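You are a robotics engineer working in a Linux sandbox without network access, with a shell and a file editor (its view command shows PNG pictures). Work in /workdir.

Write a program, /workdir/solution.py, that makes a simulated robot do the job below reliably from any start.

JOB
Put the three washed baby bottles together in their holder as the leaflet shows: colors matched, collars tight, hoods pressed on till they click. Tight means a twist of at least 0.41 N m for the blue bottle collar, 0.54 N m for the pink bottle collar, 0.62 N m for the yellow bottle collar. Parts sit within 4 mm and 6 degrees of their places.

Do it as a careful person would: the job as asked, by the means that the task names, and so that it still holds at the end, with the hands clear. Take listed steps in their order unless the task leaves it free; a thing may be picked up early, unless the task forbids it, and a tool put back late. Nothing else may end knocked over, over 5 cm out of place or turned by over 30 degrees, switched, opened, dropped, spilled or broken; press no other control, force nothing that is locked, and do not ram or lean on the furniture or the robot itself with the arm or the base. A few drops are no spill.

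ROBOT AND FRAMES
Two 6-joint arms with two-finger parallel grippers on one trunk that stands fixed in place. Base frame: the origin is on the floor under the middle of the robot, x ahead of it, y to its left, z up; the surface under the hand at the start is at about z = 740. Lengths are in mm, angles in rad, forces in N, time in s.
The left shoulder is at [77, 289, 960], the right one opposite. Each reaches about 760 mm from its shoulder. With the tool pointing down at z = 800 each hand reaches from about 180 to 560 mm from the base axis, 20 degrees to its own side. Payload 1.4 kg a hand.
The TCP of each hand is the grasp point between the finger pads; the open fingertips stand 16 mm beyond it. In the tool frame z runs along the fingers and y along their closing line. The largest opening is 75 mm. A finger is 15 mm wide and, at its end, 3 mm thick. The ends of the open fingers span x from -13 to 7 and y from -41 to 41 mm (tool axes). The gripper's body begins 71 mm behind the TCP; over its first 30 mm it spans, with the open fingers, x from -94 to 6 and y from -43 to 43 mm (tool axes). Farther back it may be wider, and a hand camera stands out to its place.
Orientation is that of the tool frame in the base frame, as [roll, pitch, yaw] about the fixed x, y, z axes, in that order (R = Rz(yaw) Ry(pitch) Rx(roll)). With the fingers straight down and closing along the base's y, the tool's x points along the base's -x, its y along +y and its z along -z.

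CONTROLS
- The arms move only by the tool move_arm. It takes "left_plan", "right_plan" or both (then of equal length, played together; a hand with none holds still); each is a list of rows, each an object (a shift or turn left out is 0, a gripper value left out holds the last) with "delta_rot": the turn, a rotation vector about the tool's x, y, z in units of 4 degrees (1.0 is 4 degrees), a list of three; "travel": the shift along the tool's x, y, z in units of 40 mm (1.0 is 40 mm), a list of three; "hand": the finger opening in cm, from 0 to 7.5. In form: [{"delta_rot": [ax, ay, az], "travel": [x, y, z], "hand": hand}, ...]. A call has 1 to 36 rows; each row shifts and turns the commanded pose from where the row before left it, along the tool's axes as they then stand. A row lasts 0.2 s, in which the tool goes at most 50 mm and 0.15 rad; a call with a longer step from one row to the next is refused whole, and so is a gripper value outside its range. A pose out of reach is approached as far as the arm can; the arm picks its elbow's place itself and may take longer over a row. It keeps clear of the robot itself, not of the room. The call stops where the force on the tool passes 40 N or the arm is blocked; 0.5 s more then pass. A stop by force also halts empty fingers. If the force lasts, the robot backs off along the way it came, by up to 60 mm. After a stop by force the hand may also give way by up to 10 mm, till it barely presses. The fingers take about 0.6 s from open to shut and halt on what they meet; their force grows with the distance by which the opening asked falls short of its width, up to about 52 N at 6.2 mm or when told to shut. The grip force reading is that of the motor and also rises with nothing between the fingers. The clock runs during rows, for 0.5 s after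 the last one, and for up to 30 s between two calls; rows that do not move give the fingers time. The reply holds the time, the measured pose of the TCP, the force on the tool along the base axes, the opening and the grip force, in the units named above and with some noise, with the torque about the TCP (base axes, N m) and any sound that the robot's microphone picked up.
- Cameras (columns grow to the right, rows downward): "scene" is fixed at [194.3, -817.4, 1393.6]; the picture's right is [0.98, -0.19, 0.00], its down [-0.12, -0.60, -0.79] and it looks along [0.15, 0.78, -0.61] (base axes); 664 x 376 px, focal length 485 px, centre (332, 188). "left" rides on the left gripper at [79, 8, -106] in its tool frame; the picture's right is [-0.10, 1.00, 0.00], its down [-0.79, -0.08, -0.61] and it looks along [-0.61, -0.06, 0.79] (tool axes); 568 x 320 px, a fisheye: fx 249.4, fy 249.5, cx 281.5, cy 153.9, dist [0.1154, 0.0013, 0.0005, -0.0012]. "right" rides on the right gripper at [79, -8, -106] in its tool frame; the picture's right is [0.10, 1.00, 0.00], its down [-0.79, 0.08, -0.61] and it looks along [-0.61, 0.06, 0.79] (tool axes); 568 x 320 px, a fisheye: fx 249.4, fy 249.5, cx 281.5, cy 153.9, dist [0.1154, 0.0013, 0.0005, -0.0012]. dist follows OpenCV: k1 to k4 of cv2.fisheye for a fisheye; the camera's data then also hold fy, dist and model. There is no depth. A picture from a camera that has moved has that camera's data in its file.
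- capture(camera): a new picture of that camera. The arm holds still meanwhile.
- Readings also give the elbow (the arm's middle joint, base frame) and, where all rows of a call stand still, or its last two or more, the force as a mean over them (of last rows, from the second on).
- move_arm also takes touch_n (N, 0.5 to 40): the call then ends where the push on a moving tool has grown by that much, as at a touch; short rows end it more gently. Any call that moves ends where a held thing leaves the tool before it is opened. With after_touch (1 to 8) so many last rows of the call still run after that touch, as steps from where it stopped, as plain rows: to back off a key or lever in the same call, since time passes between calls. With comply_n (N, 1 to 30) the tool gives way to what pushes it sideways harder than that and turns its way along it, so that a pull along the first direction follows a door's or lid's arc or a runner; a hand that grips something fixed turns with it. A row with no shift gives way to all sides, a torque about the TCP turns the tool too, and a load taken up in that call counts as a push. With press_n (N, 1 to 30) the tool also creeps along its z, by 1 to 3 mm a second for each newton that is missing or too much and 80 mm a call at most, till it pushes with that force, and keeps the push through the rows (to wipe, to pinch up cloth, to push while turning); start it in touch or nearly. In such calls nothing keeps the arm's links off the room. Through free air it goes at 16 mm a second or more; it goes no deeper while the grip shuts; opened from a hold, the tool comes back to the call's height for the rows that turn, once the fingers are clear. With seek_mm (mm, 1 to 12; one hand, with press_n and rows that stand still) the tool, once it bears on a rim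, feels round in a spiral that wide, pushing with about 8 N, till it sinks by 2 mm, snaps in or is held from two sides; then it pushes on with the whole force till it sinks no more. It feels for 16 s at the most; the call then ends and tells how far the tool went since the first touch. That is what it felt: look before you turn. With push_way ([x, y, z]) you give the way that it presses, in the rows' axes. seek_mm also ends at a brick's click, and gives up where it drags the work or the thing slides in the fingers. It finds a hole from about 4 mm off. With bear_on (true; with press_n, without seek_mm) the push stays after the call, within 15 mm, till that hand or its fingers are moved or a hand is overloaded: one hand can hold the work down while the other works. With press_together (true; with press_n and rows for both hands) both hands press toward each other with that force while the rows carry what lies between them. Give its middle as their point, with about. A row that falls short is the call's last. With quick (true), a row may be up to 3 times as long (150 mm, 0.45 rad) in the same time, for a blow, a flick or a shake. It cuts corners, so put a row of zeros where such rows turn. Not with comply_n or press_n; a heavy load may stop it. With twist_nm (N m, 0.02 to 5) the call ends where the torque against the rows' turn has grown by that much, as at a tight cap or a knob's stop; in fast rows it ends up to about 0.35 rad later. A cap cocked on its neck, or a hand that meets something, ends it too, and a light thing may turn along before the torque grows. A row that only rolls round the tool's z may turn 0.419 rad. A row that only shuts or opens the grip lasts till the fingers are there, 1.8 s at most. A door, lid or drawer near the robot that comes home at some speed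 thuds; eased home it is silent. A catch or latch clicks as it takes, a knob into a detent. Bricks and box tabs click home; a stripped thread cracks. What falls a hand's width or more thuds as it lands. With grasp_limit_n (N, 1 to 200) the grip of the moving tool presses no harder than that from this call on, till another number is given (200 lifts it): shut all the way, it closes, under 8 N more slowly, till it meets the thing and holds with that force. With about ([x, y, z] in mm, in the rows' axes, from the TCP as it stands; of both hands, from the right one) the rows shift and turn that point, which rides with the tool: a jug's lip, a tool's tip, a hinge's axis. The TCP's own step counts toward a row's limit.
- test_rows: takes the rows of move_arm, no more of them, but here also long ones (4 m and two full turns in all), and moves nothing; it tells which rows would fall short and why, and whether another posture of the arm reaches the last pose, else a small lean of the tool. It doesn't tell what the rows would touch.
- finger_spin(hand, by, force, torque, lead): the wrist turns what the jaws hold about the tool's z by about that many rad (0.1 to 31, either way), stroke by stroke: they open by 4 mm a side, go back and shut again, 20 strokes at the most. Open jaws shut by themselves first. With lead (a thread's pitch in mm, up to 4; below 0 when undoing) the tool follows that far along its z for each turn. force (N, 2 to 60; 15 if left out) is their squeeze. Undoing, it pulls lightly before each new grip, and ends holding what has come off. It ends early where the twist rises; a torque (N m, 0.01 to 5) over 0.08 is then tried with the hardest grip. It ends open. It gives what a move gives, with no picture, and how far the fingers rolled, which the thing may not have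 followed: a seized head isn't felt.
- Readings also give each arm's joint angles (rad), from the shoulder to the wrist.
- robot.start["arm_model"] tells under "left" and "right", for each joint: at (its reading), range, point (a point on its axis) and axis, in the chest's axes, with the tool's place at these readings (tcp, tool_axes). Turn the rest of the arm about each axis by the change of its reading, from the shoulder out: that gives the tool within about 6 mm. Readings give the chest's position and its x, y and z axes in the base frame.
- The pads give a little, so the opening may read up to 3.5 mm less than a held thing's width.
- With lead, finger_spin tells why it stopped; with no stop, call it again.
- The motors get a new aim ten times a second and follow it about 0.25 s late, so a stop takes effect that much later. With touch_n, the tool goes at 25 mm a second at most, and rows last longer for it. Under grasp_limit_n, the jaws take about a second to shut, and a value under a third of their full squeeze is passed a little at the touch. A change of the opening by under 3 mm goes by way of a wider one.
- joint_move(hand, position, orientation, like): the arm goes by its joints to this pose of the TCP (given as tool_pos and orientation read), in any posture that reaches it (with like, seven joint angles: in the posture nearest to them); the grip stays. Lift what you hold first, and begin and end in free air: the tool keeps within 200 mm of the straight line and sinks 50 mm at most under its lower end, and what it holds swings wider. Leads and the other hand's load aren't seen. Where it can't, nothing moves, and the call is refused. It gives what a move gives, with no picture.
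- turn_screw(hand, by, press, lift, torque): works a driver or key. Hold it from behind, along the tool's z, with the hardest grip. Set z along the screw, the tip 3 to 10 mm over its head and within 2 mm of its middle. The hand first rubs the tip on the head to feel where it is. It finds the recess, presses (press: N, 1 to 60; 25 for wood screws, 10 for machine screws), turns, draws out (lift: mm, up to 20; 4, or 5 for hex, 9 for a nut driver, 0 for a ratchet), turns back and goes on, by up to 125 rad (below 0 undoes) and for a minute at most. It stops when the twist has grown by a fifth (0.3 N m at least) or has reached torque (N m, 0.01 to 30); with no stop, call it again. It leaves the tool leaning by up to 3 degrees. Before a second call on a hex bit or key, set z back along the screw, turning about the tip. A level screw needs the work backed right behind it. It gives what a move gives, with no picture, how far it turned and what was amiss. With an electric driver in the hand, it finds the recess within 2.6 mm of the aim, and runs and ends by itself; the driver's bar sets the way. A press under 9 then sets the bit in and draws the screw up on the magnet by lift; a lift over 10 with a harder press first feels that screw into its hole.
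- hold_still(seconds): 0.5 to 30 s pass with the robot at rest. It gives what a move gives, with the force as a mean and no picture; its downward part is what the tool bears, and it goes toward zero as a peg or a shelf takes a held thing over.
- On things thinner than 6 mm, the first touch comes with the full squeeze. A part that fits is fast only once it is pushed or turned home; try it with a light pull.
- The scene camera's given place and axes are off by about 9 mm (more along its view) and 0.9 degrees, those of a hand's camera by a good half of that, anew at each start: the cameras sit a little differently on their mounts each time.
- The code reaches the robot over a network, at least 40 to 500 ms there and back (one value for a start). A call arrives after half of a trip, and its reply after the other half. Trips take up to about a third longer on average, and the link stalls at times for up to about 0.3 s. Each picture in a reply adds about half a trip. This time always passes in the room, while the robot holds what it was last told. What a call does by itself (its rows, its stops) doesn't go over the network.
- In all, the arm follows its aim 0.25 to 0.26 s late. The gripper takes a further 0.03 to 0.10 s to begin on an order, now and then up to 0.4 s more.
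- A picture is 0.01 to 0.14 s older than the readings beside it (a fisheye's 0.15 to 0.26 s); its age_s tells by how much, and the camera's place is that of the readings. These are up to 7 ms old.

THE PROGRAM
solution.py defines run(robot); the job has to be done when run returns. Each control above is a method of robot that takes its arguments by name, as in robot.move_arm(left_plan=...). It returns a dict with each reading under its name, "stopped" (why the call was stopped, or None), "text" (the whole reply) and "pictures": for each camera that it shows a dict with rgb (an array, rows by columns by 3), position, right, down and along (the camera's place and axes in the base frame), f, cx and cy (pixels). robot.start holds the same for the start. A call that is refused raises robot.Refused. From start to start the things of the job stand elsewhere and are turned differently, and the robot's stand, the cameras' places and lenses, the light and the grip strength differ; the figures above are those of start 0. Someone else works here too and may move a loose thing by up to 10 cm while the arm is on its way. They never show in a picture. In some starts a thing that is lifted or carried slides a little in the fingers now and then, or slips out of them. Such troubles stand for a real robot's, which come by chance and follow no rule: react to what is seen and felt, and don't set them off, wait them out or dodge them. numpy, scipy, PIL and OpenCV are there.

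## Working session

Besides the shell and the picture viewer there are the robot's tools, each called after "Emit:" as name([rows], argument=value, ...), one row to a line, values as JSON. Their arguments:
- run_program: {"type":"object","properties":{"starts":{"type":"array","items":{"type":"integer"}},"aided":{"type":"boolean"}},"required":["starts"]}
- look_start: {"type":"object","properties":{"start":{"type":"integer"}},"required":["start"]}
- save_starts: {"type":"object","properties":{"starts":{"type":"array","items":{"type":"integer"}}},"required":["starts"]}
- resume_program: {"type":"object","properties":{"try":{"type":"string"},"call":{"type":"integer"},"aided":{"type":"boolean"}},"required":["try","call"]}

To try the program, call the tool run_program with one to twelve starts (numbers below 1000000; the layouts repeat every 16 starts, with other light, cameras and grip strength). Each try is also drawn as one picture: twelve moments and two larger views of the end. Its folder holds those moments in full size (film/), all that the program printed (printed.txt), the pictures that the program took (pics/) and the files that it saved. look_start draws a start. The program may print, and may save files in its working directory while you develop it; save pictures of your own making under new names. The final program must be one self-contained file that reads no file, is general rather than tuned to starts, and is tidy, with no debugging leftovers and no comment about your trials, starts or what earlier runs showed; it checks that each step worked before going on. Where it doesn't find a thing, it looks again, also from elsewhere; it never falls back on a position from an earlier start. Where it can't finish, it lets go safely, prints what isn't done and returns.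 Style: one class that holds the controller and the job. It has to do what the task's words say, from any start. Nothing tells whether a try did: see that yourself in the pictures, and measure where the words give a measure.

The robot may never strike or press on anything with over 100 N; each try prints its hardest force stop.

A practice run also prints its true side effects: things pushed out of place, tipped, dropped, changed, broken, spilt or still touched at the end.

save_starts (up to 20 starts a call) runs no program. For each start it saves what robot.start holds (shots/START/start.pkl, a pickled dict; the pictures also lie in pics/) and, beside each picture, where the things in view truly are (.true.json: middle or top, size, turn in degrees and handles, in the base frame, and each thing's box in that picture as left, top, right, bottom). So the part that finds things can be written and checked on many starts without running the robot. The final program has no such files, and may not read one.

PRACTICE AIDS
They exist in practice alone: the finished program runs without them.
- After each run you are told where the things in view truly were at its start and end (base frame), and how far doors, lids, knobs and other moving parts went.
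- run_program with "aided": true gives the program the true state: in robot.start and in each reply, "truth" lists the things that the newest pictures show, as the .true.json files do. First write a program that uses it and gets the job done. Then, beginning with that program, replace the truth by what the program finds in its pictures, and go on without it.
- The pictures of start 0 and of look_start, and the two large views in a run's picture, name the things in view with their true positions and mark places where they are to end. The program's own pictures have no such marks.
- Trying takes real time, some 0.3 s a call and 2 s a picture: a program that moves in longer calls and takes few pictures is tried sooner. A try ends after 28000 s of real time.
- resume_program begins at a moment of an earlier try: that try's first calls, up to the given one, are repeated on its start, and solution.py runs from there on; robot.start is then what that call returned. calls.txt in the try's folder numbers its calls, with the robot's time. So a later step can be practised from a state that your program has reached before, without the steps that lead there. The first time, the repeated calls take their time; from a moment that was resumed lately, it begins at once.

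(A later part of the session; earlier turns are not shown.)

```bash
cd /workdir; cat src/d_pictures.py src/e_parts.py
```

```text
    # ---------------------------------------------------------------- pictures

    @staticmethod
    def read_camera(picture):
        u, _, vt = np.linalg.svd(np.transpose([picture["right"], picture["down"], picture["along"]]))
        return frame(u @ vt, picture["position"])

    def look(self, arm):
        """A new picture from the hand's camera, with the postures of both arms."""
        picture = self.robot.capture(camera=arm.name)["pictures"][arm.name]
        arm.jitter = next(self.jitters)
        self.forget(arm.jitter, JITTER)
        postures = {hand: self.posture(each) for hand, each in self.arms.items()}
        postures[arm.name] = self.posture(arm, self.joints(arm, self.read_camera(picture) @ inv(arm.mount)))
        image = np.ascontiguousarray(picture["rgb"], np.float32) / 255
        return SimpleNamespace(
            postures=postures, posture=postures[arm.name], image=image, grain=self.grain(image),
            openings={hand: float(self.read(each, "gripper_width")) for hand, each in self.arms.items()},
            focal=np.array([picture["f"], picture["fy"]]), centre=np.array([picture["cx"], picture["cy"]]),
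            bend=np.r_[picture["dist"][::-1], 1])

    @staticmethod
    def grain(image):
        """The edges' direction at each pixel, as cosine and sine of twice its angle; 0 where there is none."""
        tone = cv2.GaussianBlur(np.sqrt(image), (0, 0), 0.7) @ OPPONENTS
        dx, dy = (cv2.Sobel(tone, -1, *order, scale=1 / 8) for order in ((1, 0), (0, 1)))
        xx, yy, xy = (cv2.GaussianBlur(each.sum(2), (0, 0), 0.7) for each in (dx * dx, dy * dy, dx * dy))
        return np.dstack([xx - yy, 2 * xy]) / (xx + yy + np.float32(0.012 ** 2))[..., None]

    def camera(self, view):
        return self.true_camera(view.posture)[0]

    @staticmethod
    def project(view, camera, points):
        local = (points - camera[:3, 3]) @ camera[:3, :3]
        radius = np.hypot(local[..., 0], local[..., 1]) + 1e-9
        angle = np.minimum(np.arctan2(radius, local[..., 2]), 1.6)
        return view.centre + view.focal * local[..., :2] * (angle * np.polyval(view.bend, angle ** 2) / radius)[..., None]

    @staticmethod
    def rays(view, pixels):
        """Directions of pixels in the camera's frame."""
        flat = (pixels - view.centre) / view.focal
        angles = np.linspace(0, 1.5, 400)
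        angle = np.interp(norm(flat, axis=-1), angles * np.polyval(view.bend, angles ** 2), angles)[..., None]
        return np.concatenate([unit(flat) * np.sin(angle), np.cos(angle)], -1)

    @staticmethod
    def sample(image, pixels):
        pixels = np.asarray(pixels, np.float32)
        return cv2.remap(image, pixels[..., 0], pixels[..., 1], cv2.INTER_LINEAR, borderMode=cv2.BORDER_REPLICATE)

    @staticmethod
    def inside(view, pixels, border=4):
        return np.all((pixels > border) & (pixels < np.array(view.image.shape[1::-1]) - 1 - border), -1)

    def behind_hands(self, view, eye, points, margin=1.5):
        """Which points the fingers or the body of a hand hide from eye."""
        hidden = np.zeros(len(points), bool)
        for hand, posture in view.postures.items():
            to_tool = inv(self.true_tool(posture)[0])
            start, ends = apply(to_tool, eye), apply(to_tool, points)
            finger = FINGER_PLANES + np.outer(FINGER_PLANES[:, 1], [0, 0, 0, view.openings[hand] / 2])
            for planes in (finger, finger * [1, -1, 1, 1], BODY_PLANES):
                room = planes[:, 3] + margin * (planes[:, 1] ** 2 != 1) - planes[:, :3] @ start
                rate = (ends - start) @ planes[:, :3].T
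                crossing = room / np.where(rate == 0, 1e-9, rate)
                enter = np.where(rate < 0, crossing, 0).max(1, initial=0)
                hidden |= enter < np.where(rate >= 0, crossing, 1).min(1, initial=1)
        return hidden

    # ---------------------------------------------------------------- calibration

    @staticmethod
    def survey_pose(arm, x, y, z, heading, tilt, lean):
        return hand_pose([x, -arm.side * y, z], -arm.side * heading, tilt) @ frame(rot(arm.side * lean * EX), 0)

    def survey(self):
        """Pictures of the work place from all sides, each hand on its own half."""
        views = []
        for station in SURVEY:
            self.move_hands({hand: [self.survey_pose(arm, *station)] for hand, arm in self.arms.items()})
            views += [self.look(arm) for arm in self.arms.values()]
        return views

    def features(self, view):
        grey = np.uint8(255 * cv2.cvtColor(view.image, cv2.COLOR_RGB2GRAY))
        keys, marks = cv2.SIFT_create(1200, 3, 0.015, enable_precise_upscale=True).detectAndCompute(grey, None)
        rays, camera = self.rays(view, np.array([key.pt for key in keys])), self.camera(view)
        free = ~self.behind_hands(view, camera[:3, 3], apply(camera, 500 * rays), margin=8)
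        return rays[free], np.sqrt(marks / marks.sum(1, keepdims=True))[free]

    def calibrate(self, views):
        """Finds the arms' errors for which the rays to features seen in two pictures meet."""
        features, pairs = [self.features(view) for view in views], []
        for i, j in combinations(range(len(views)), 2):
            unlike = 1 - features[i][1] @ features[j][1].T
            best = unlike.argmin(1)
            first, second = np.partition(unlike, 1, 1)[:, :2].T
            good = (first < 0.55 * second) & (unlike.argmin(0)[best] == np.arange(len(best)))
            if good.sum() >= 12:
                pairs.append((i, j, features[i][0][good], features[j][0][best[good]]))
        prior_mean, prior = self.mean.copy(), inv(self.cov)
        for scale in np.r_[np.geomspace(0.06, 0.002, 14), [0.002] * 6]:
            cameras, slopes = zip(*(self.true_camera(view.posture) for view in views))
            weight, pull = np.zeros((6 * len(views),) * 2), np.zeros(6 * len(views))
            for i, j, u, v in pairs:
                u, v = u @ cameras[i][:3, :3].T, v @ cameras[j][:3, :3].T
                span = cameras[j][:3, 3] - cameras[i][:3, 3]
                normal, by_u, by_v = np.cross(u, v), np.cross(v, span), np.cross(span, u)
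                size = np.sqrt((by_u ** 2 + by_v ** 2).sum(1))[:, None]
                miss = normal @ span / size[:, 0]
                by_span = normal / size - np.outer(miss, span) / (span @ span)
                slope = np.hstack([-by_span, np.cross(u, by_u) / size, by_span, np.cross(v, by_v) / size])
                trust = slope.T / (scale * (1 + (miss / scale) ** 2)) ** 2 / (1 + len(miss) / 150)
                index = np.r_[6 * i:6 * i + 6, 6 * j:6 * j + 6]
                weight[np.ix_(index, index)] += trust @ slope
                pull[index] -= trust @ miss
            slopes = np.vstack(slopes)
            self.cov = inv(prior + slopes.T @ weight @ slopes)
            self.mean = self.mean + self.cov @ (slopes.T @ pull + prior @ (prior_mean - self.mean))

    # ---------------------------------------------------------------- parts

    @staticmethod
    def make_shape(kind):
        table = np.array(PROFILES[kind], float)
        corners = table[:, :2]
        sides = np.roll(corners, -1, 0) - corners
        normals = unit(sides[:, ::-1] * [1, -1])
        solid = np.zeros((480, 160), np.uint8)
        cv2.fillPoly(solid, [np.int32((corners + [0, 1]) * 64)], 1, shift=4)
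        return SimpleNamespace(
            corners=corners, sides=sides, normals=normals, lined=table[:, 2] > 0, solid=solid.astype(bool),
            convex=(np.roll(normals, 1, 0) * sides).sum(1) < 0, radius=corners[:, 0].max(), height=corners[:, 1].max())

    def add_part(self, kind, colour, pose, spread, parent=None):
        """A part whose pose is given in its parent's frame: another part, an arm's tool, or the table's."""
        part = Thing(kind=kind, colour=colour, shape=self.shapes.get(kind), parent=parent, local=pose,
                     unknowns=self.add_unknowns(np.zeros(6), spread), place=None, seated=False, misses=0,
                     turned=0.0, tight=False, slot=0.0)
        (self.parts if part.shape else self.stands).append(part)
        return part

    def locate(self, thing, view=None):
        """The pose of a part or a tool, and how its shift and turn depend on the unknowns."""
        if thing is None:
            return np.eye(4), np.zeros((6, len(self.mean)))
        if hasattr(thing, "mount"):
            return self.true_tool(view.postures[thing.name] if view else self.posture(thing))
        base, slope = self.locate(thing.parent, view)
        pose = base @ displaced(thing.local, self.mean[thing.unknowns])
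        slope = carry(pose[:3, 3] - base[:3, 3]) @ slope
        slope[:, thing.unknowns] += both(base[:3, :3])
        return pose, slope

    def pose(self, thing, view=None):
        return self.locate(thing, view)[0]

    def attach(self, part, parent):
        """Lets the part ride with another parent from where it is now."""
        (pose, slope), (base, base_slope) = self.locate(part), self.locate(parent)
        slope = both(base[:3, :3].T) @ (slope - carry(pose[:3, 3] - base[:3, 3]) @ base_slope)
        shared = slope @ self.cov
        shared[:, part.unknowns] = shared @ slope.T
        self.cov[part.unknowns], self.cov[:, part.unknowns] = shared, shared.T
        self.mean[part.unknowns] = 0
        part.parent, part.local = parent, inv(base) @ pose

    def loosen(self, part, spread):
        """Allows for a shift and turn of the part, along its parent's axes, that nothing has measured."""
        self.cov[part.unknowns, part.unknowns] += np.square(spread)

    def put(self, part, parent, pose, spread):
        """Forgets what was known of the part's pose."""
        part.parent, part.local = parent, pose
        self.forget(part.unknowns, spread)

    def local(self, part):
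        return displaced(part.local, self.mean[part.unknowns])

    def pin(self, part, foot, axis, spread):
        """Learns that the part has this foot and axis in its parent's frame."""
        slope, now = np.zeros((6, len(self.mean))), self.local(part)
        slope[:, part.unknowns] = np.eye(6)
        self.learn(slope, np.r_[foot - now[:3, 3], leaning(now[:3, 2], axis)], np.diag(np.square(spread)))

    def chain_of(self, part):
        """The part and the things on the table that carry it."""
        return [part] + (self.chain_of(part.parent) if hasattr(part.parent, "kind") else [])

    def disturb(self, part, size):
        """Allows for the part, and what carries it, having been pushed by about size."""
        for each in self.chain_of(part):
            if each.parent is None:
                self.loosen(each, size * np.array([1, 1, 0, 0, 0, 0 if each.shape else 0.008]))
            elif hasattr(each.parent, "mount"):
                self.loosen(each, size * np.array([1, 0, 1, 0, 0.02, 0]))
            elif each.kind != "cup":
                self.loosen(each, min(size, 1) * np.array([0.4, 0.4, 0.2, 0.004, 0.004, 0]))

    # ---------------------------------------------------------------- outlines

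    @staticmethod
    def behind_solid(shape, eye, points):
        """Which points a round solid hides from eye, all in the solid's frame."""
        ways = unit(eye - points)
        nearest = ((EZ * shape.height / 2 - points) * ways).sum(1)
        size = np.hypot(shape.radius, shape.height / 2)
        along = np.maximum(nearest - size, 0)[:, None] + np.r_[0.7:8:0.7, 8:2 * size:2]
        probes = points[:, None] + ways[:, None] * along[..., None]
        rows = np.clip(probes[..., 2] * 4 + 4.5, 0, 479).astype(int)
        return shape.solid[rows, np.minimum(np.hypot(probes[..., 0], probes[..., 1]) * 4 + 0.5, 159).astype(int)].any(1)

    def outline(self, shape, eye, spacing):
        """Points of the edges that a round solid shows to eye, and their directions, in its own frame."""
        (radii, heights), (outward, upward) = shape.corners.T, shape.normals.T
        distance, rise = np.hypot(eye[0], eye[1]), upward * (eye[2] - heights) - outward * radii
        counts = (2 * np.pi * radii / spacing).astype(int)
        corner = np.repeat(np.arange(len(counts)), counts)
        around = np.concatenate([(np.arange(count) + 0.5) * 2 * np.pi / max(count, 1) for count in counts])
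        ahead, before = (outward[k] * distance * np.cos(around) + rise[k] > 0 for k in (corner, corner - 1))
        shown = (ahead ^ before) & shape.convex[corner] | ahead & before & shape.lined[corner]
        corner, around = corner[shown], around[shown]
        rows = [np.c_[shape.corners[corner], around, np.zeros((len(corner), 2)),
                      unit(shape.normals[corner] + shape.normals[corner - 1])]]
        for k in np.nonzero(outward * distance > abs(rise))[0]:
            cosine = -rise[k] / (outward[k] * distance)
            count = int(norm(shape.sides[k]) / spacing * np.sqrt(1 - cosine ** 2) + 0.7)
            rows += [np.r_[shape.corners[k] + shape.sides[k] * (i + 0.5) / count, way * np.arccos(cosine),
                           unit(shape.sides[k]), shape.normals[k]][None] for i in range(count) for way in (1, -1)]
        rows = np.vstack(rows)
        around = rows[:, 2] + np.arctan2(eye[1], eye[0])
        spokes = np.c_[np.cos(around), np.sin(around), 0 * around]
        points, ways, normals = (spokes * rows[:, [k]] + EZ * rows[:, [k + 1]] for k in (0, 3, 5))
        ways += np.cross(EZ, spokes) * (norm(ways, axis=1, keepdims=True) == 0)
        seen = ~self.behind_solid(shape, eye, points + 0.35 * normals)
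        return points[seen], ways[seen]

    def in_sight(self, view, camera, points, ignore=()):
        """Which points lie in the picture with no hand and no other part before them."""
        eye = camera[:3, 3]
        seen = self.inside(view, self.project(view, camera, points)) & ~self.behind_hands(view, eye, points)
        middle = points.mean(0)
        size = norm(points - middle, axis=1).max()
        for part in self.parts:
            if seen.any() and part not in ignore:
                pose = self.pose(part, view)
                centre = apply(pose, EZ * part.shape.height / 2) - eye
                nearest = np.clip(centre @ (middle - eye) / norm(middle - eye) ** 2, 0, 1) * (middle - eye)
                if norm(centre - nearest) < size + np.hypot(part.shape.radius, part.shape.height / 2):
                    to_part = inv(pose)
                    seen &= ~self.behind_solid(part.shape, apply(to_part, eye), apply(to_part, points))
        return seen

    def expected_edges(self, view, shape, pose, ignore):
        """The outline in the picture: pixels, their normals, and how they move with the part's shift and turn."""
        camera = self.camera(view)
        eye = apply(inv(pose), camera[:3, 3])
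        pixel = norm(eye - EZ * shape.height / 2) / view.focal[0]
        if not self.inside(view, self.project(view, camera, apply(pose, EZ * shape.height / 2)), -shape.height / pixel):
            return None
        points, ways = self.outline(shape, eye, max(2.0, 2.5 * pixel))
        points, ways = apply(pose, points), ways @ pose[:3, :3].T
        seen = self.in_sight(view, camera, points, ignore)
        if seen.sum() < 10:
            return None
        points, pixels = points[seen], self.project(view, camera, points[seen])
        by_shift = np.stack([self.project(view, camera, points + 0.1 * axis) - pixels for axis in np.eye(3)], -1) * 10
        normals = unit(np.einsum("nij,nj->ni", by_shift, ways[seen]))[:, ::-1] * [1, -1]
        across = np.einsum("ni,nij->nj", normals, by_shift)
        return SimpleNamespace(view=view, pixels=pixels, normals=normals, by_shift=by_shift, pixel=pixel,
                               slope=np.c_[across, np.cross(points - pose[:3, 3], across)], share=seen.mean())

    def find_edges(self, edges, reach):
        """Notes how far off, along each normal, the picture has an edge, and how clear it is."""
        steps = np.arange(-reach - 2, reach + 2.1, 0.5)
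        lines = edges.pixels[:, None] + edges.normals[:, None] * steps[:, None]
        sideways = (edges.normals[:, ::-1] * [1, -1])[:, None]
        colours = sum(self.sample(edges.view.image, lines + k * sideways) for k in (-1, 0, 1)) / 3
        change = norm(gaussian_filter1d(colours, 1.2, axis=1, order=1) @ OPPONENTS, axis=2)
        change /= np.sqrt(colours.mean((1, 2)) + 0.02)[:, None]
        peaks = np.zeros_like(change)
        peaks[:, 4:-4] = change[:, 4:-4] * (change[:, 4:-4] >= np.maximum(change[:, 3:-5], change[:, 5:-3]))
        best = np.clip((np.sqrt(peaks) * np.exp(-0.5 * (steps / reach) ** 2)).argmax(1), 1, len(steps) - 2)
        low, top, high = (change[np.arange(len(best)), best + k] for k in (-1, 0, 1))
        edges.offsets = steps[best] + 0.25 * (low - high) / np.minimum(low - 2 * top + high, -1e-6)
        edges.clarity = np.minimum(peaks[np.arange(len(best)), best] / 0.02, 1)

    def agreement(self, edges, shifts):
        """For each shift of the part, how many outline points lie on an edge of their direction."""
        x, y = edges.normals.T
        pixels = edges.pixels + (shifts @ edges.by_shift.reshape(-1, 3).T).reshape(len(shifts), -1, 2)
        return self.sample(edges.view.grain, pixels).reshape(len(shifts), -1) @ np.c_[x * x - y * y, 2 * x * y].ravel()

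    def fit(self, views, shape, pose, cov, ignore=()):
        """The shift and turn, likely under cov, that lays a part's outline on the pictures' edges."""
        def expect(twist):
            found = (self.expected_edges(view, shape, displaced(pose, twist), ignore) for view in views)
            return [edges for edges in found if edges]

        outlines = expect(np.zeros(6))
        if not outlines:
            return None
        variances, axes = np.linalg.eigh(cov[:3, :3])
        step = max(1.3 * np.median([edges.pixel for edges in outlines]), np.prod(np.sqrt(variances)) ** (1 / 3) / 3)
        counts = np.minimum(2.5 * np.sqrt(variances) // step, 12)
        grid = np.array(list(product(*(np.arange(-count, count + 1) for count in counts)))) * step
        score = sum(self.agreement(edges, grid @ axes.T) for edges in outlines)
        score = score / sum(len(edges.pixels) for edges in outlines) - 0.008 * (grid ** 2 / variances).sum(1)
        twist = cov[:, :3] @ inv(cov[:3, :3]) @ axes @ grid[score.argmax()]
        for reach in (4, 3, 2):
            outlines = expect(twist)
            if not outlines:
                return None
            for edges in outlines:
                self.find_edges(edges, reach)
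                edges.offsets += edges.slope @ twist
            for _ in range(5):
                for edges in outlines:
                    edges.miss = edges.offsets - edges.slope @ twist
                    edges.trust = edges.clarity / (1 + (edges.miss * 4 / reach) ** 2) / (0.6 + len(edges.miss) / 100)
                twist = np.linalg.solve(inv(cov) + sum(e.slope.T * e.trust @ e.slope for e in outlines),
                                        sum(e.slope.T @ (e.trust * e.offsets) for e in outlines))
        for edges in outlines:
            edges.match = self.agreement(edges, np.zeros((1, 3)))[0] / len(edges.pixels)
        match = np.average([edges.match for edges in outlines], weights=[len(edges.pixels) for edges in outlines])
        return SimpleNamespace(twist=twist, pose=displaced(pose, twist), outlines=outlines, match=match)

    def relative(self, view, part):
        """The part's pose, and how it depends on the unknowns as seen from the view's camera."""
        (pose, slope), (camera, camera_slope) = self.locate(part, view), self.true_camera(view.posture)
        return pose, slope - carry(pose[:3, 3] - camera[:3, 3]) @ camera_slope, pose[:3, 3] - camera[:3, 3]

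    def sight(self, view, part):
        """Looks for the part near its expected place and learns from it.

        Gives how well its outline matched, 1 being usual, or None if it is out of sight."""
        pose, slope, ray = self.relative(view, part)
        cov, usual = slope @ self.cov @ slope.T, USUAL_MATCH[part.kind]
        found = self.fit([view], part.shape, pose, cov + np.diag(np.square([1, 1, 1, 0.006, 0.006, 0.006])), [part])
        if not found or len(found.outlines[0].pixels) < 25 or found.outlines[0].share < 0.15:
            return None
        if found.match < 0.7 * usual:
            slack = [5, 5, 5, 0.08, 0.08, 0.08] if self.carrier(part) else [5, 5, 1.5, 0.01, 0.01, 0.01]
            other = self.fit([view], part.shape, pose, cov + np.diag(np.square(slack)), [part])
            if other and other.match > max(0.75 * usual, found.match + 0.25 * usual):
                found = other
        if found.match > 0.55 * usual:
            edges = found.outlines[0]
            root = np.linalg.cholesky(edges.slope.T * edges.trust @ edges.slope + 1e-6 * np.eye(6)).T
            blur = np.diag(np.square([0.1 + 0.15 * edges.pixel] * 3 + [0.01] * 3))
            blur[:3, :3] += np.outer(ray, ray) * (0.005 + 0.2 * edges.pixel / part.shape.radius) ** 2
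            centred = root @ carry(-pose[:3, 2] * part.shape.height / 2)
            surprise = np.linalg.solve(root.T, edges.slope.T @ (edges.trust * edges.offsets))
            noise = np.eye(6) + centred @ blur @ centred.T
            if surprise @ inv(root @ cov @ root.T + noise) @ surprise > 20:
                self.disturb(part, max(1, norm(found.twist[:3])))
            self.learn(root @ slope, surprise, noise)
        return found.match / usual

    def carrier(self, part):
        """The arm that carries the part, or None."""
        return self.chain_of(part)[-1].parent
```

```bash
cd /workdir; cat src/f_search.py src/g_plan.py
```

```text
    # ---------------------------------------------------------------- finding things

    def unmasked(self, view):
        """A picture that is 1 where no hand is in the way."""
        if not hasattr(view, "mask"):
            height, width = view.image.shape[:2]
            pixels = np.stack(np.meshgrid(np.arange(2, width, 4), np.arange(2, height, 4)), -1)
            camera = self.camera(view)
            points = apply(camera, 300 * self.rays(view, pixels.reshape(-1, 2)))
            free = ~self.behind_hands(view, camera[:3, 3], points, margin=4).reshape(pixels.shape[:2])
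            view.mask = cv2.resize(np.float32(free), (width, height))
            view.mask[[0, -1]] = view.mask[:, [0, -1]] = 0
        return view.mask

    def balance(self, views):
        """Notes each camera's colour cast, taking the brightest things that it saw for white."""
        for arm in self.arms.values():
            pixels = np.vstack([view.image[::3, ::3].reshape(-1, 3) for view in views if view.posture.arm is arm])
            pixels = pixels[pixels.max(1) < 0.97]
            bright = pixels[pixels.min(1) > np.percentile(pixels.min(1), 92)]
            arm.white = np.median(bright / bright.mean(1, keepdims=True), 0)

    @staticmethod
    def likeness(view, kind, colour):
        """From 0 to 1, how much each pixel has the part's colour; glare shifts and pales a colour."""
        hue, saturation, value = cv2.split(cv2.cvtColor(view.image / view.posture.arm.white, cv2.COLOR_RGB2HSV))
        glare = 1 + np.clip(20 * view.image.max(2) - 18.5, 0, 1.5)
        off = ((hue - HUES[colour][0] + 180) % 360 - 180) / HUES[colour][1] / glare
        least, usual = SATURATION[kind]
        return (np.exp(-np.square(off * off)) * np.clip((saturation * glare - least) / (usual - least), 0, 1)
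                * np.clip(value / 0.08 - 0.75, 0, 1))

    @staticmethod
    def floor_grid(area, step):
        x, y = np.meshgrid(*(np.arange(low, high, step) for low, high in area.T), indexing="ij")
        return np.dstack([x, y, np.full_like(x, TABLE)])

    @staticmethod
    def peaks(score, count, apart):
        """Indices of the highest local peaks of a map."""
        tops = np.argwhere(score >= cv2.dilate(np.float32(score), np.ones((apart, apart), np.uint8)) - 1e-7)
        return [tuple(top) for top in tops[np.argsort(-score[tuple(tops.T)])[:count]]]

    def colour_votes(self, views, kind, colour, feet):
        """For a grid of places of an upright part, the share of the pictures that show its colours there."""
        votes, voters = np.zeros((2, len(SPOTS[kind]), *feet.shape[:2]))
        for view in views:
            camera = self.camera(view)
            toward = camera[:3, 3] - feet
            level, nearness = unit(toward * [1, 1, 0]), np.minimum(1, (350 / norm(toward, axis=2)) ** 2)
            like = self.likeness(view, kind, colour)
            for k, (radius, height, coloured) in enumerate(SPOTS[kind]):
                pixels = self.project(view, camera, feet + radius * level + height * EZ)
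                weight = self.sample(self.unmasked(view), pixels) * nearness
                votes[k] += weight * abs(1 - coloured - self.sample(like, pixels))
                voters[k] += weight
        shares = votes / (voters + 0.3)
        coloured = np.array(SPOTS[kind])[:, 2] > 0
        return np.float32(shares[coloured].mean(0) * np.minimum(1, 2 * shares[~coloured].min(0, initial=1)))

    def best_views(self, views, point, count=5):
        def merit(view):
            camera = self.camera(view)
            pixels = self.project(view, camera, point + 15 * np.vstack([np.eye(3), -np.eye(3)]))
            return self.sample(self.unmasked(view), pixels[None]).mean() ** 2 / norm(point - camera[:3, 3])
        return sorted(views, key=merit, reverse=True)[:count]

    def crowded(self, kind, pose):
        """Whether a known part already fills this place."""
        shape = self.shapes[kind]
        middle = apply(pose, EZ * shape.height / 2)
        return any(norm((apply(self.pose(part), EZ * part.shape.height / 2) - middle)[:2])
                   < 0.7 * (shape.radius + part.shape.radius)
                   for part in self.parts if not self.carrier(part))

    def search(self, views, kind, colour, area):
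        """Fits of upright parts of this kind and colour in the pictures, each with a merit of up to about 1."""
        feet = self.floor_grid(area, 4.0) + STAND.get(kind, 0) * EZ
        votes = self.colour_votes(views, kind, colour, feet)
        score = cv2.GaussianBlur(votes, (0, 0), 1.5) - cv2.GaussianBlur(votes, (0, 0), 8)
        found, tried = [], 0
        for top in self.peaks(score, 20, 13):
            pose = frame(np.eye(3), feet[top])
            if score[top] < 0.08 or tried > 2 + 2 * self.wanted[kind, colour] or self.crowded(kind, pose):
                continue
            tried += 1
            spread = [6, 6, 1.5 if self.parts else 5, 0.003, 0.003, 0.003]
            fit = self.fit(self.best_views(views, apply(pose, EZ * SPOTS[kind][0][1])), self.shapes[kind], pose,
                           np.diag(np.square(spread)))
            if fit:
                fit.kind, fit.colour = kind, colour
                fit.votes = self.colour_votes(views, kind, colour, fit.pose[None, None, :3, 3])[0, 0]
                fit.merit = fit.match / USUAL_MATCH[kind] * min(1, fit.votes / 0.45) ** 0.5
                found.append(fit)
        return found

    def rim_votes(self, views, feet):
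        """For a grid of places 2 mm apart, how clearly the pictures show a cup's rim round each."""
        rims = feet + (self.shapes["cup"].height - 1) * EZ
        grain, voters = np.zeros((*rims.shape[:2], 2)), np.full(rims.shape[:2], 0.5)
        for view in views:
            camera = self.camera(view)
            pixels = self.project(view, camera, rims)
            weight = self.sample(self.unmasked(view), pixels) * np.minimum(
                1, (300 / norm(rims - camera[:3, 3], axis=2)) ** 3)
            grain += weight[..., None] * self.grain(self.sample(view.image, pixels))
            voters += weight
        across, down = np.meshgrid(*[np.arange(-36, 37, 2.0)] * 2)
        ring = (abs(np.hypot(across, down) - 29) < 3) * (across + 1j * down) ** 2 / (across ** 2 + down ** 2 + 1e-9)
        return sum(cv2.filter2D(np.float32(grain[..., k] / voters), -1, part / abs(ring).sum())
                   for k, part in enumerate((ring.real, ring.imag)))

    def search_holder(self, views, area):
        """The pose of the holder, found as three cups or their bottles in a row, its x to the left; or None."""
        feet, rest = self.floor_grid(area, 2.0), HEIGHTS["bottle"][2]
        rims, maps, marks = self.rim_votes(views, feet), [], []
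        for colour, way in zip(COLOURS, (1, 0, -1)):
            filled = self.cups and self.on(self.cups[colour], "bottle")
            maps.append(cv2.GaussianBlur(self.colour_votes(views, "bottle", colour, feet + rest * EZ), (0, 0), 3) / 2
                        if filled else rims)
            marks.append(("bottle" if filled else "cup", np.array([way * CUP_PITCH, 0, rest if filled else 0])))
        headings = np.arange(0, np.pi, 0.025)
        rows = np.array([sum(
            cv2.warpAffine(votes, np.c_[np.eye(2), -foot[0] / 2 * np.array([np.sin(heading), np.cos(heading)])],
                           votes.shape[::-1]) for votes, (_, foot) in zip(maps, marks)) for heading in headings])
        top = self.peaks(rows.max(0), 1, 3)[0]
        pose = frame(rot(headings[rows[:, top[0], top[1]].argmax()] * EZ), feet[top])
        fits = [self.fit(self.best_views(views, apply(pose, foot + 30 * EZ)), self.shapes[kind],
                         pose @ frame(np.eye(3), foot), np.diag(np.square([4, 4, 1, 0.003, 0.003, 0.003])),
                         self.riders(self.holder) if self.holder else ()) for kind, foot in marks]
        return pose if np.median([fit.match if fit else 0 for fit in fits]) > 0.4 else None

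    def adopt(self, fit):
        """Takes a part that a search has found into the filter."""
        pose = frame(np.eye(3), [*fit.pose[:2, 3], TABLE + STAND.get(fit.kind, 0)])
        spread = [3, 3, 0.3, 0.002, 0.002, 0.002]
        stack = next((each for each in self.lost if (each[0].kind, each[0].colour) == (fit.kind, fit.colour)), None)
        if stack:
            self.lost.remove(stack)
            self.parts += stack
            self.put(stack[0], None, pose, spread)
        part = stack[0] if stack else self.add_part(fit.kind, fit.colour, pose, spread)
        self.wanted -= Counter([(fit.kind, fit.colour)])
        for edges in fit.outlines:
            self.sight(edges.view, part)

    def pick_out(self, views, area, least, colours=HUES):
        """Adopts the best fits of the parts still wanted; one far from the other parts counts for less."""
        fits = [fit for kind, colour in self.wanted if colour in colours
                for fit in self.search(views, kind, colour, area)]
        for fit in fits:
            away = min((norm((self.pose(part) - fit.pose)[:2, 3]) for part in self.parts), default=0)
            fit.merit -= np.interp(away, [130, 230], [0, 0.2])
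        for fit in sorted(fits, key=lambda fit: -fit.merit):
            if fit.merit > least and self.wanted[fit.kind, fit.colour] and not self.crowded(fit.kind, fit.pose):
                self.adopt(fit)

    def adopt_holder(self, views, pose):
        spread = [4, 4, 0.3, 0.002, 0.002, 0.04]
        if self.holder:
            self.put(self.holder, None, pose, spread)
        else:
            self.holder = self.add_part("holder", None, pose, spread)
            self.cups = {colour: self.add_part("cup", colour, frame(np.eye(3), way * CUP_PITCH * EX),
                                               [0.05] * 3 + [1e-4] * 3, self.holder)
                         for colour, way in zip(COLOURS, (1, 0, -1))}
        self.holder.seated = True
        for cup in self.cups.values():
            self.confirm(views, self.on(cup, "bottle") or cup)

    def adopt_rack(self):
        """The rack stands under the vents that were found at its height."""
        vents = [part for part in self.parts if part.kind == "vent" and part.parent is None]
        if not vents or self.wanted["vent", "green"]:
            return
        feet = np.array([self.pose(vent)[:2, 3] for vent in vents])
        along = self.pose(self.rack)[:2, 0] if self.rack else np.array([1.0, 0])
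        if len(vents) > 1:
            line = np.linalg.svd(feet - feet.mean(0))[2][0]
            along = line * np.copysign(1, line @ along)
        middle = feet.mean(0) - along * np.mean([vent.slot for vent in vents])
        pose, spread = frame(rot(np.arctan2(along[1], along[0]) * EZ), [*middle, TABLE]), [0.01] * 3 + [1e-4] * 3
        self.rack = self.rack or self.add_part("rack", None, pose, spread)
        self.put(self.rack, None, pose, spread)
        for vent in vents:
            self.attach(vent, self.rack)
            vent.slot = vent.local[0, 3]

    def confirm(self, views, part):
        """Learns from the best pictures of a part; False if they show that it is not there."""
        middle = apply(self.pose(part), EZ * part.shape.height / 2)
        matches = [self.sight(view, part) for view in self.best_views(views, middle)]
        return np.median([match for match in matches if match is not None] or [1]) > 0.55

    def identify(self, views, area=WORK_AREA, least=0.7):
        """Adopts what the pictures show of the things that are wanted, the surest first."""
        self.pick_out(views, area, 0.85, ("blue", "pink", "green"))
        for merit in sorted({0.85, 0.7, least}, reverse=True):
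            self.pick_out(views, area, merit)
        if not (self.holder and self.holder.seated):
            pose = self.search_holder(views, area)
            if pose is not None:
                self.adopt_holder(views, pose)
        self.adopt_rack()

    # ---------------------------------------------------------------- planning

    def riders(self, thing):
        """The thing and all parts that it carries."""
        return [thing] + [rider for part in self.parts if part.parent is thing for rider in self.riders(part)]

    def obstacles(self, ignore=()):
        """Rounded blocks on the table, as rows of x, y, heading, half length, half width, rounding and top."""
        carried = [part for arm in self.arms.values() for part in self.riders(arm)]
        rows = []
        for part in self.parts + self.stands:
            pose = self.pose(part)
            if part in ignore or part in carried:
                continue
            if part.shape:
                half = pose[:3, 2] * part.shape.height / 2
                middle, sideways = pose[:3, 3] + half, norm(pose[:2, 2])
                rows.append([*middle[:2], np.arctan2(half[1], half[0]), norm(half[:2]), 0, part.shape.radius,
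                             middle[2] + abs(half[2]) + part.shape.radius * sideways])
            else:
                length, width, height = BLOCKS[part.kind]
                rows.append([*pose[:2, 3], np.arctan2(pose[1, 0], pose[0, 0]), length, width, 0, TABLE + height])
        return np.array(rows + self.surroundings + [ROBOT_STAND])

    def note_surroundings(self):
        """The free table lies among the parts; the neighbours' work stands on either side of them."""
        feet = np.float32([self.pose(part)[:2, 3] for part in self.parts])
        self.ground = cv2.convexHull(feet)
        self.surroundings = [[500, y, 0, 500, 300, 0, 830] for y in (feet[:, 1].max() + 380, feet[:, 1].min() - 380)]

    def balls(self, arm, opening, load=True):
        """Balls, in the tool's frame, that fill the hand, and what it carries."""
        finger = FINGER_BALLS + [0, opening / 2, 0, 0]
        balls = [finger, finger * [1, -1, 1, 1], BODY_BALLS]
        for part in self.riders(arm)[1:] if load else ():
            rim = [(part.shape.radius * np.cos(angle), part.shape.radius * np.sin(angle), height)
                   for angle in np.arange(8) * np.pi / 4 for height in (0, part.shape.height)]
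            balls.append(np.c_[apply(inv(self.tool(arm)) @ self.pose(part), rim), np.zeros(len(rim))])
        return np.vstack(balls)

    @staticmethod
    def gaps(pose, balls, obstacles):
        """For each ball and obstacle, the room between them sideways and upward."""
        points = apply(pose, balls[:, :3])
        x, y, heading, length, width, rounding, top = obstacles.T
        local = ((points[:, 0] + 1j * points[:, 1])[:, None] - x - 1j * y) * np.exp(-1j * heading)
        aside = np.hypot(np.maximum(abs(local.real) - length, 0), np.maximum(abs(local.imag) - width, 0))
        return aside - rounding - balls[:, 3:], points[:, 2:] - top - balls[:, 3:]

    @staticmethod
    def grasp_pose(kind, foot, heading, tilt):
        lowest, depth = GRASPS[kind][:2]
        pose = hand_pose(foot + EZ * (lowest + (14.5 - depth) * np.cos(tilt) + 4 * np.sin(tilt)), heading, tilt)
        return shifted(pose, -depth * pose[:3, 2])

    @staticmethod
    def bearing(arm, point):
        return np.arctan2(point[1] - arm.points[0, 1], point[0] - arm.points[0, 0])

    def ease(self, arm, pose, balls, obstacles, rise):
        """Up to 1, how well the hand fits at pose and rise above it; below 0 it collides or cannot reach."""
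        leeway = min(self.leeway(arm, pose), self.leeway(arm, raised(pose, rise)))
        if leeway < 0:
            return leeway - 1
        aside, above = self.gaps(pose, balls, obstacles)
        over_table = apply(pose, BODY_BALLS[-1, :3])[2] - BODY_BALLS[-1, 3] - TABLE
        return min(1, leeway / 0.1, np.maximum(aside - 1, 2.5 * above).min() / 18, (over_table + 7) / 18)

    def obstacles_to_come(self, ignore):
        """The obstacles as they will be with the bottles in the holder."""
        bottles = [[*self.pose(cup)[:2, 3], 0, 0, 0, 26, TABLE + 120] for cup in self.cups.values()]
        return np.vstack([self.obstacles(ignore), bottles])

    def approaches(self, kind, foot, rise, obstacles):
        """For each hand and tilt, headings from which a part at foot might be held, and the ease of each."""
        table = {}
        for (hand, arm), tilt in product(self.arms.items(), TILTS):
            balls = self.balls(arm, GRASPS[kind][2], load=False)
            headings = self.bearing(arm, foot) + SWINGS
            table[hand, tilt] = headings, np.array([
                self.ease(arm, self.grasp_pose(kind, foot, heading, tilt), balls, obstacles, rise)
                for heading in headings])
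        return table

    def best_approaches(self, kind, foot, rise, obstacles):
        return {way: (ease[best], headings[best])
                for way, (headings, ease) in self.approaches(kind, foot, rise, obstacles).items()
                for best in [(ease - 0.12 * abs(SWINGS)).argmax()]}

    def handle_of(self, part):
        """A bottle with its collar screwed on is held by the collar."""
        collar = self.on(part, "collar")
        return collar if collar and collar.turned else part

    def handle_height(self, part):
        return 0 if self.handle_of(part) is part else HEIGHTS["collar"][3]

    def ways_from(self, part, obstacles=None):
        handle = self.handle_of(part)
        return self.best_approaches(handle.kind, self.pose(handle)[:3, 3], self.rise_over(handle),
                                    self.obstacles(self.stack_of(part)) if obstacles is None else obstacles)

    def ways_to(self, part, place):
        clear, _, rest, _ = HEIGHTS[part.kind]
        foot = apply(self.pose(place), (rest + self.handle_height(part)) * EZ)
        return self.best_approaches(self.handle_of(part).kind, foot, clear - rest + 15,
                                    self.obstacles(self.stack_of(place)))

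    def rise_over(self, part):
        """How far a hand must rise from gripping the part to be clear of its stack."""
        top = max(self.pose(each)[2, 3] + each.shape.height for each in self.stack_of(part))
        return top - self.pose(part)[2, 3] - GRASPS[part.kind][0] + 16

    def stack_of(self, part):
        """The parts that stand or lie on one axis with this one."""
        while getattr(part.parent, "shape", None):
            part = part.parent
        return self.riders(part)

    @staticmethod
    def route(sources, targets):
        """The best hand and tilt for both ends of a move."""
        def merit(way):
            eases = sources[way][0], targets[way][0]
            return min(eases) + 0.1 * sum(eases) - 0.3 * abs(way[1] - 0.5)
        way = max(sources, key=merit)
        return SimpleNamespace(hand=way[0], tilt=way[1], take=sources[way][1], give=targets[way][1], merit=merit(way),
                               ease=min(sources[way][0], targets[way][0]))

    def within_reach(self, arm, pose):
        inward = unit((arm.points[0] - pose[:3, 3]) * [1, 1, 0])
        tries = (shifted(pose, inward * distance) for distance in range(0, 120, 4))
        return next((each for each in tries if self.leeway(arm, each) > 0.025), pose)

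    def lifted(self, pose, balls, obstacles):
        """The pose raised until the balls are clear of all that stands below and close beside them."""
        aside, above = self.gaps(pose, balls, obstacles)
        return raised(pose, (14 - above[aside < 14]).max(initial=0))

    def way_over(self, arm, goal, opening):
        """Poses that lead the hand and its load up, round the arm's base over all things, and down to goal."""
        start, pivot = self.tool(arm), arm.points[0]
        obstacles, balls = self.obstacles(), self.balls(arm, opening)
        swing = self.bearing(arm, goal[:3, 3]) - self.bearing(arm, start[:3, 3])
        end, span = turned(goal, -swing * EZ, pivot), norm((goal - start)[:2, 3])
        count = int(max(span / 28, (norm(rotvec(end[:3, :3] @ start[:3, :3].T)) + abs(swing)) / 0.1)) + 2
        path = [self.lifted(turned(blend(start, end, share), swing * share * EZ, pivot), balls, obstacles)
                for share in np.linspace(0, 1, count)]
        ends = [self.within_reach(arm, path[0]), self.within_reach(arm, path[-1])]
        if span > 60:
            path = [raised(pose, max(0, CRUISE - (apply(pose, balls[:, :3])[:, 2] - balls[:, 3]).min()))
                    for pose in path]
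        heights = np.array([self.lifted(self.within_reach(arm, pose), balls, obstacles)[2, 3] for pose in path])
        heights = np.minimum(np.maximum.accumulate(heights), np.maximum.accumulate(heights[::-1])[::-1])
        path = [self.within_reach(arm, raised(pose, height - pose[2, 3])) for pose, height in zip(path, heights)]
        return [ends[0], *path, ends[1], goal]
```

```bash
cd /workdir; cat src/h_handle.py
```

```text
    # ---------------------------------------------------------------- handling

    def travel(self, arm, goal, opening=None):
        """Moves the hand over everything to goal."""
        arm.parked, arm.opening = False, opening or arm.opening
        width = max(opening or 0, self.read(arm, "gripper_width"))
        self.move(arm, *self.way_over(arm, goal, width), opening=opening)

    def park(self, arm):
        if not arm.parked:
            self.travel(arm, hand_pose(np.array(PARKING) * [1, arm.side, 1], 0.3 * arm.side, 0.3))
            arm.parked = True

    def load(self, arm):
        return next((part for part in self.parts if part.parent is arm), None)

    def near(self, point, distance=110):
        return [part for part in self.parts if norm((self.pose(part)[:3, 3] - point)[:2]) < distance]

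    def inspect(self, arm, needed, others=()):
        """Takes a picture and learns from the parts in it; those needed must be where they are expected."""
        if arm.gripped and not self.holds(arm):
            raise Mishap(f"the {arm.gripped.kind} slipped from the fingers")
        view = self.look(arm)
        for part in dict.fromkeys(each for each in others if each not in needed):
            self.sight(view, part)
        for part in needed:
            match = self.sight(view, part)
            if match is not None and match < 0.55:
                self.doubt = part
                raise Mishap(f"the {part.colour} {part.kind} is not where it was")

    def holds(self, arm):
        return self.read(arm, "gripper_width") > GRASPS[arm.gripped.kind][3] - 4

    def close_on(self, arm, part):
        width = self.grip(arm, 0)
        if abs(width - GRASPS[part.kind][3]) > 3.5:
            part.misses += 1
            raise Mishap(f"the fingers closed to {width:.0f} mm on the {part.kind}")
        arm.gripped = part

    def take_over(self, arm, part):
        """Notes that the hand carries the part, centred between its fingers."""
        self.disturb(part, 0.7)
        self.attach(part, arm)
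        part.seated = False
        self.loosen(part, [0.7, 2, 0.7, 0.02, 0.012, 0.02])
        self.pin(part, part.local[:3, 3] * [1, 0, 1], unit(part.local[:3, 2] * [1, 0, 1]),
                 [99, 0.4, 99, 0.004, 9, 0.004])

    def reach_for(self, arm, part, heading, tilt, deeper=0.0):
        """Brings the open fingers round a standing part; after a miss they go a little less deep."""
        def goal(rise=0.0):
            pose = self.grasp_pose(part.kind, self.pose(part)[:3, 3], heading, tilt)
            return raised(pose, rise - deeper + part.misses % 3)

        self.park(self.arms[OTHER[arm.name]])
        rise, arm.tilt = self.rise_over(part) + deeper, tilt
        self.travel(arm, goal(rise), GRASPS[part.kind][2])
        self.inspect(arm, [part], self.near(self.pose(part)[:3, 3]))
        self.move(arm, goal(rise - 10), goal(), step=12)
        self.inspect(arm, [part])
        self.settle(arm, goal(), within=1.2)

    def fetch(self, part, place, route):
        """Picks up a part that is meant for place."""
        arm, handle = self.arms[route.hand], self.handle_of(part)
        self.reach_for(arm, handle, route.take, route.tilt)
        self.pick_up(arm, part, place)

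    def pick_up(self, arm, part, place):
        rise = 20 + (0 if part.parent is None else 50 if part.kind == "vent" else 25)
        self.close_on(arm, self.handle_of(part))
        self.take_over(arm, part)
        part.place = place
        self.inspect(arm, [part])
        self.move(arm, self.within_reach(arm, raised(self.tool(arm), rise)), step=12)

    def holding_at(self, arm, target, heading):
        """The hand's pose at which the part that it carries has the target's foot and axis."""
        held, pose = inv(self.tool(arm)) @ self.pose(self.load(arm)), hand_pose(0, heading, arm.tilt)
        axes = rot(leaning(pose[:3, :3] @ held[:3, 2], target[:3, 2])) @ pose[:3, :3]
        return frame(axes, target[:3, 3] - axes @ held[:3, 3])

    def seating(self, part, place):
        return apply(inv(self.pose(place)), self.pose(part)[:3, 3])

    def insert(self, arm, part, place, heading):
        """Lowers a carried part into or onto its place until it rests there; the hand keeps hold of it."""
        def goal(height, aside=(0, 0)):
            return self.holding_at(arm, self.pose(place) @ frame(np.eye(3), [*aside, height]), heading)

        def check(*needed):
            self.inspect(arm, needed, self.near(self.pose(place)[:3, 3]) + self.riders(part))

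        clear, close, rest, _ = HEIGHTS[part.kind]
        self.travel(arm, goal(clear + 16))
        check(part, place)
        for aside in ((0, 0), (0, 0), (0, 1.2), (0, -1.2), (1.2, 0), (-1.2, 0)):
            if close < clear < self.seating(part, place)[2]:
                self.move(arm, goal(clear + 6), goal(close, aside), step=10)
            else:
                self.move(arm, goal(close, aside), step=10)
            check(part)
            self.settle(arm, goal(close, aside), within=0.7)
            self.move(arm, goal(rest - 1.5, aside), step=5, push=0)
            self.move(arm, self.tool(arm), push=4)
            self.disturb(place, 0.4)
            self.disturb(part, 0.3)
            check(part)
            if self.seating(part, place)[2] < rest + 3.5:
                return
        raise Mishap(f"the {part.colour} {part.kind} does not go in")

    def heard(self, *sounds):
        return any(sound in line for line in self.reading["text"].splitlines() if "heard" in line for sound in sounds)

    def press_home(self, arm, hood):
        for force in (10, 17, 24, 31):
            self.move(arm, self.tool(arm), push=force)
            if self.heard("snap", "click"):
                return
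        raise Mishap(f"the {hood.colour} hood does not click")

    def withdraw(self, arm, part):
        """Lifts the open hand off a stack and looks at the part that it has left there."""
        top = max(self.pose(each)[2, 3] + each.shape.height for each in self.stack_of(part))
        self.move(arm, self.within_reach(arm, raised(self.tool(arm), top + 25 - self.tool(arm)[2, 3])), step=15)
        self.inspect(arm, [part], self.stack_of(part))

    def sits_right(self, part):
        local = self.local(part)
        return norm(local[:2, 3]) < 3.2 and local[2, 3] < HEIGHTS[part.kind][2] + 3 and norm(local[:2, 2]) < 0.09

    def fit_on(self, arm, part, place, heading):
        """Puts a carried part in its place."""
        height = HEIGHTS[part.kind][2 if part.kind == "collar" else 3]
        self.insert(arm, part, place, heading)
        if part.kind == "hood":
            self.press_home(arm, part)
        self.let_go(arm)
        self.attach(part, place)
        self.loosen(part, [0.7, 0.7, 1.5, 0.02, 0.02, 0])
        self.disturb(place, 0.4)
        self.pin(part, height * EZ, EZ, [0.5 if part.kind == "bottle" else 1.5] * 2 + [1.5, 0.02, 0.02, 9])
        self.withdraw(arm, part)
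        if not self.sits_right(part):
            self.doubt = part
            raise Mishap(f"the {part.colour} {part.kind} does not sit right")
        part.seated = True
        if part.kind != "collar":
            self.pin(part, height * EZ, EZ, [99, 99, 0.3, 0.008, 0.008, 9])

    def free_spot(self, part, sources, targets):
        """The route to a free place among the parts from which the part is easily taken on to targets."""
        grid, obstacles = self.floor_grid(WORK_AREA, 15.0).reshape(-1, 3), self.obstacles_to_come(self.riders(part))
        grid = grid[[cv2.pointPolygonTest(self.ground, tuple(point[:2]), False) > 0 for point in grid]]
        room = self.gaps(np.eye(4), np.c_[grid, 0 * grid[:, 0]], obstacles)[0].min(1)
        handle, routes = self.handle_of(part), []
        while room.max() > part.shape.radius + 15 and len(routes) < 8:
            spot = grid[(np.minimum(room, 70) - 0.02 * norm(grid - TWIST_PLACE, axis=1)).argmax()]
            ways = self.best_approaches(handle.kind, spot + self.handle_height(part) * EZ, 45, obstacles)
            route, onward = self.route(sources, ways), self.route(ways, targets)
            route.spot, route.merit, route.ease = spot, min(route.merit, onward.merit), min(route.ease, onward.ease)
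            routes.append(route)
            room = np.where(norm(grid - spot, axis=1) < 60, 0, room)
        if not routes:
            raise Unfinished(f"there is no free place for the {part.colour} {part.kind}")
        return max(routes, key=lambda route: route.merit)

    def set_down(self, arm, part, targets):
        """Stands a carried part on the table."""
        route = self.free_spot(part, {(arm.name, arm.tilt): (1, None)}, targets)
        spot = route.spot
        self.travel(arm, self.holding_at(arm, frame(np.eye(3), spot + 25 * EZ), route.give))
        self.inspect(arm, [part], self.near(spot, 160))
        self.move(arm, self.holding_at(arm, frame(np.eye(3), spot - 2 * EZ), route.give), step=6, push=0)
        self.move(arm, self.tool(arm), push=3)
        self.let_go(arm)
        self.put(part, None, frame(np.eye(3), [*self.pose(part)[:2, 3], TABLE]), [2, 2, 0.3, 0.002, 0.002, 0.002])
        self.withdraw(arm, part)

    def deliver(self, arm):
        """Takes the carried part to its place, or to the table if its turn has not come or this hand cannot."""
        part = self.load(arm)
        targets = self.ways_to(part, part.place)
        ease, heading = targets[arm.name, arm.tilt]
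        if part.kind == "vent" or ease > 0 and (part.kind == "bottle") == (part.place.kind == "cup"):
            self.fit_on(arm, part, part.place, heading)
        else:
            self.set_down(arm, part, targets)

    # ---------------------------------------------------------------- collars

    def stroke_plan(self, collar):
        """The hand, tilt and falling run of headings for the longest stroke round a collar on its bottle."""
        options = []
        for (hand, tilt), (headings, ease) in self.approaches(
                "collar", self.pose(collar)[:3, 3] - 4 * EZ, 55, self.obstacles(self.stack_of(collar))).items():
            for first, last in combinations(range(len(headings)), 2):
                span, least = headings[last] - headings[first], ease[first:last + 1].min()
                if least > 0 and span < 1.7:
                    merit = span * min(1, least / 0.6) - 0.5 * abs(tilt - 0.5) - 0.1 * abs(SWINGS[[first, last]].sum())
                    options.append((merit, self.arms[hand], tilt, headings[first:last + 1][::-1]))
        if not options:
            raise Unfinished(f"no hand can turn the {collar.colour} collar")
        return max(options, key=lambda option: option[0])[1:]

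    def run_down(self, collar):
        """Screws a collar down in the holder, stroke by stroke, pushing so that the bottle stays.

        Gives the arm, whose open fingers are still round the collar."""
        arm, tilt, headings = self.stroke_plan(collar)
        span = headings[0] - headings[-1]
        self.reach_for(arm, collar, headings[0], tilt, deeper=2)
        for _ in range(int(22 / span)):
            if collar.turned > 8 and self.local(collar)[2, 3] < HEIGHTS["collar"][3] + 0.8:
                return arm
            self.close_on(arm, collar)
            start, foot = self.tool(arm), self.pose(collar)[:3, 3]
            self.move(arm, *[turned(start, (heading - headings[0]) * EZ, foot) for heading in headings[1:]],
                      step=20, turn=0.2, push=12)
            collar.turned += span
            self.let_go(arm)
            self.disturb(collar, 0.6)
            self.loosen(collar, [0, 0, 0.6, 0, 0, 0])
            self.move(arm, *[self.grasp_pose("collar", foot - 2 * EZ, heading, tilt) for heading in headings[-2::-1]],
                      step=20, turn=0.2)
            self.inspect(arm, [collar], self.stack_of(collar))
            self.settle(arm, self.grasp_pose("collar", self.pose(collar)[:3, 3] - 2 * EZ, headings[0], tilt), 1.5)
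        raise Mishap(f"the {collar.colour} collar does not run down its thread")

    def twist(self, bottle, upper, lower, angle):
        """Turns the collar's hand and the bottle's hand against each other; gives the twist between them."""
        aims = {}
        for arm, way in ((upper, -1), (lower, 1)):
            axis = arm.aim @ inv(self.tool(arm)) @ self.pose(bottle)
            aims[arm.name] = [turned(arm.aim, way * angle * share * axis[:3, 2], axis[:3, 3])
                              for share in (0.35, 0.7, 1, 1, 1)]
        if not self.send(aims):
            raise Mishap(f"the hands were stopped: {self.reading['stopped']}")
        return (self.read(upper, "moment") - self.read(lower, "moment"))[2] / 2

    def twist_tight(self, collar, upper, lower, heading):
        """Grips the body of the bottle that the upper hand holds by its collar, and twists as far as the arms go."""
        def grasp(back=0):
            return hand_pose(apply(self.pose(bottle), 40 * EZ), heading, 1.35) @ frame(np.eye(3), -back * EZ)

        bottle, steps = collar.parent, 0
        self.travel(lower, grasp(110), 75)
        try:
            for back in (45, 0):
                self.inspect(lower, [bottle])
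                self.move(lower, grasp(back), step=15)
            self.inspect(lower, [bottle])
            self.settle(lower, grasp(), within=1.5)
            self.close_on(lower, bottle)
            while not collar.tight and steps < 16:
                collar.tight, steps = self.twist(bottle, upper, lower, 0.04) > 2 * TIGHT[collar.colour], steps + 1
            while steps and self.twist(bottle, upper, lower, -0.04) > 0.25:
                steps -= 1
        finally:
            lower.gripped = None
            self.send({upper.name: [self.slack(upper)] * 3, lower.name: [self.slack(lower)] * 3 + [75]})
            self.move(lower, self.tool(lower) @ frame(np.eye(3), -110 * EZ), step=25)
            self.disturb(bottle, 1)

    def tighten(self, collar):
        """The bottle turns in its cup, so it is lifted out and the collar is twisted tight against the other hand."""
        upper, bottle = self.run_down(collar), collar.parent
        lower, across = self.arms[OTHER[upper.name]], (1.6 if upper.name == "right" else -1.1)
        self.pick_up(upper, bottle, bottle.parent)
        for _ in range(8):
            self.travel(upper, self.holding_at(upper, frame(np.eye(3), TWIST_PLACE), across))
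            self.inspect(upper, [bottle], self.riders(bottle))
            self.twist_tight(collar, upper, lower, -across)
            if collar.tight:
                return self.park(lower)
        raise Mishap(f"the {collar.colour} collar does not get tight")
```

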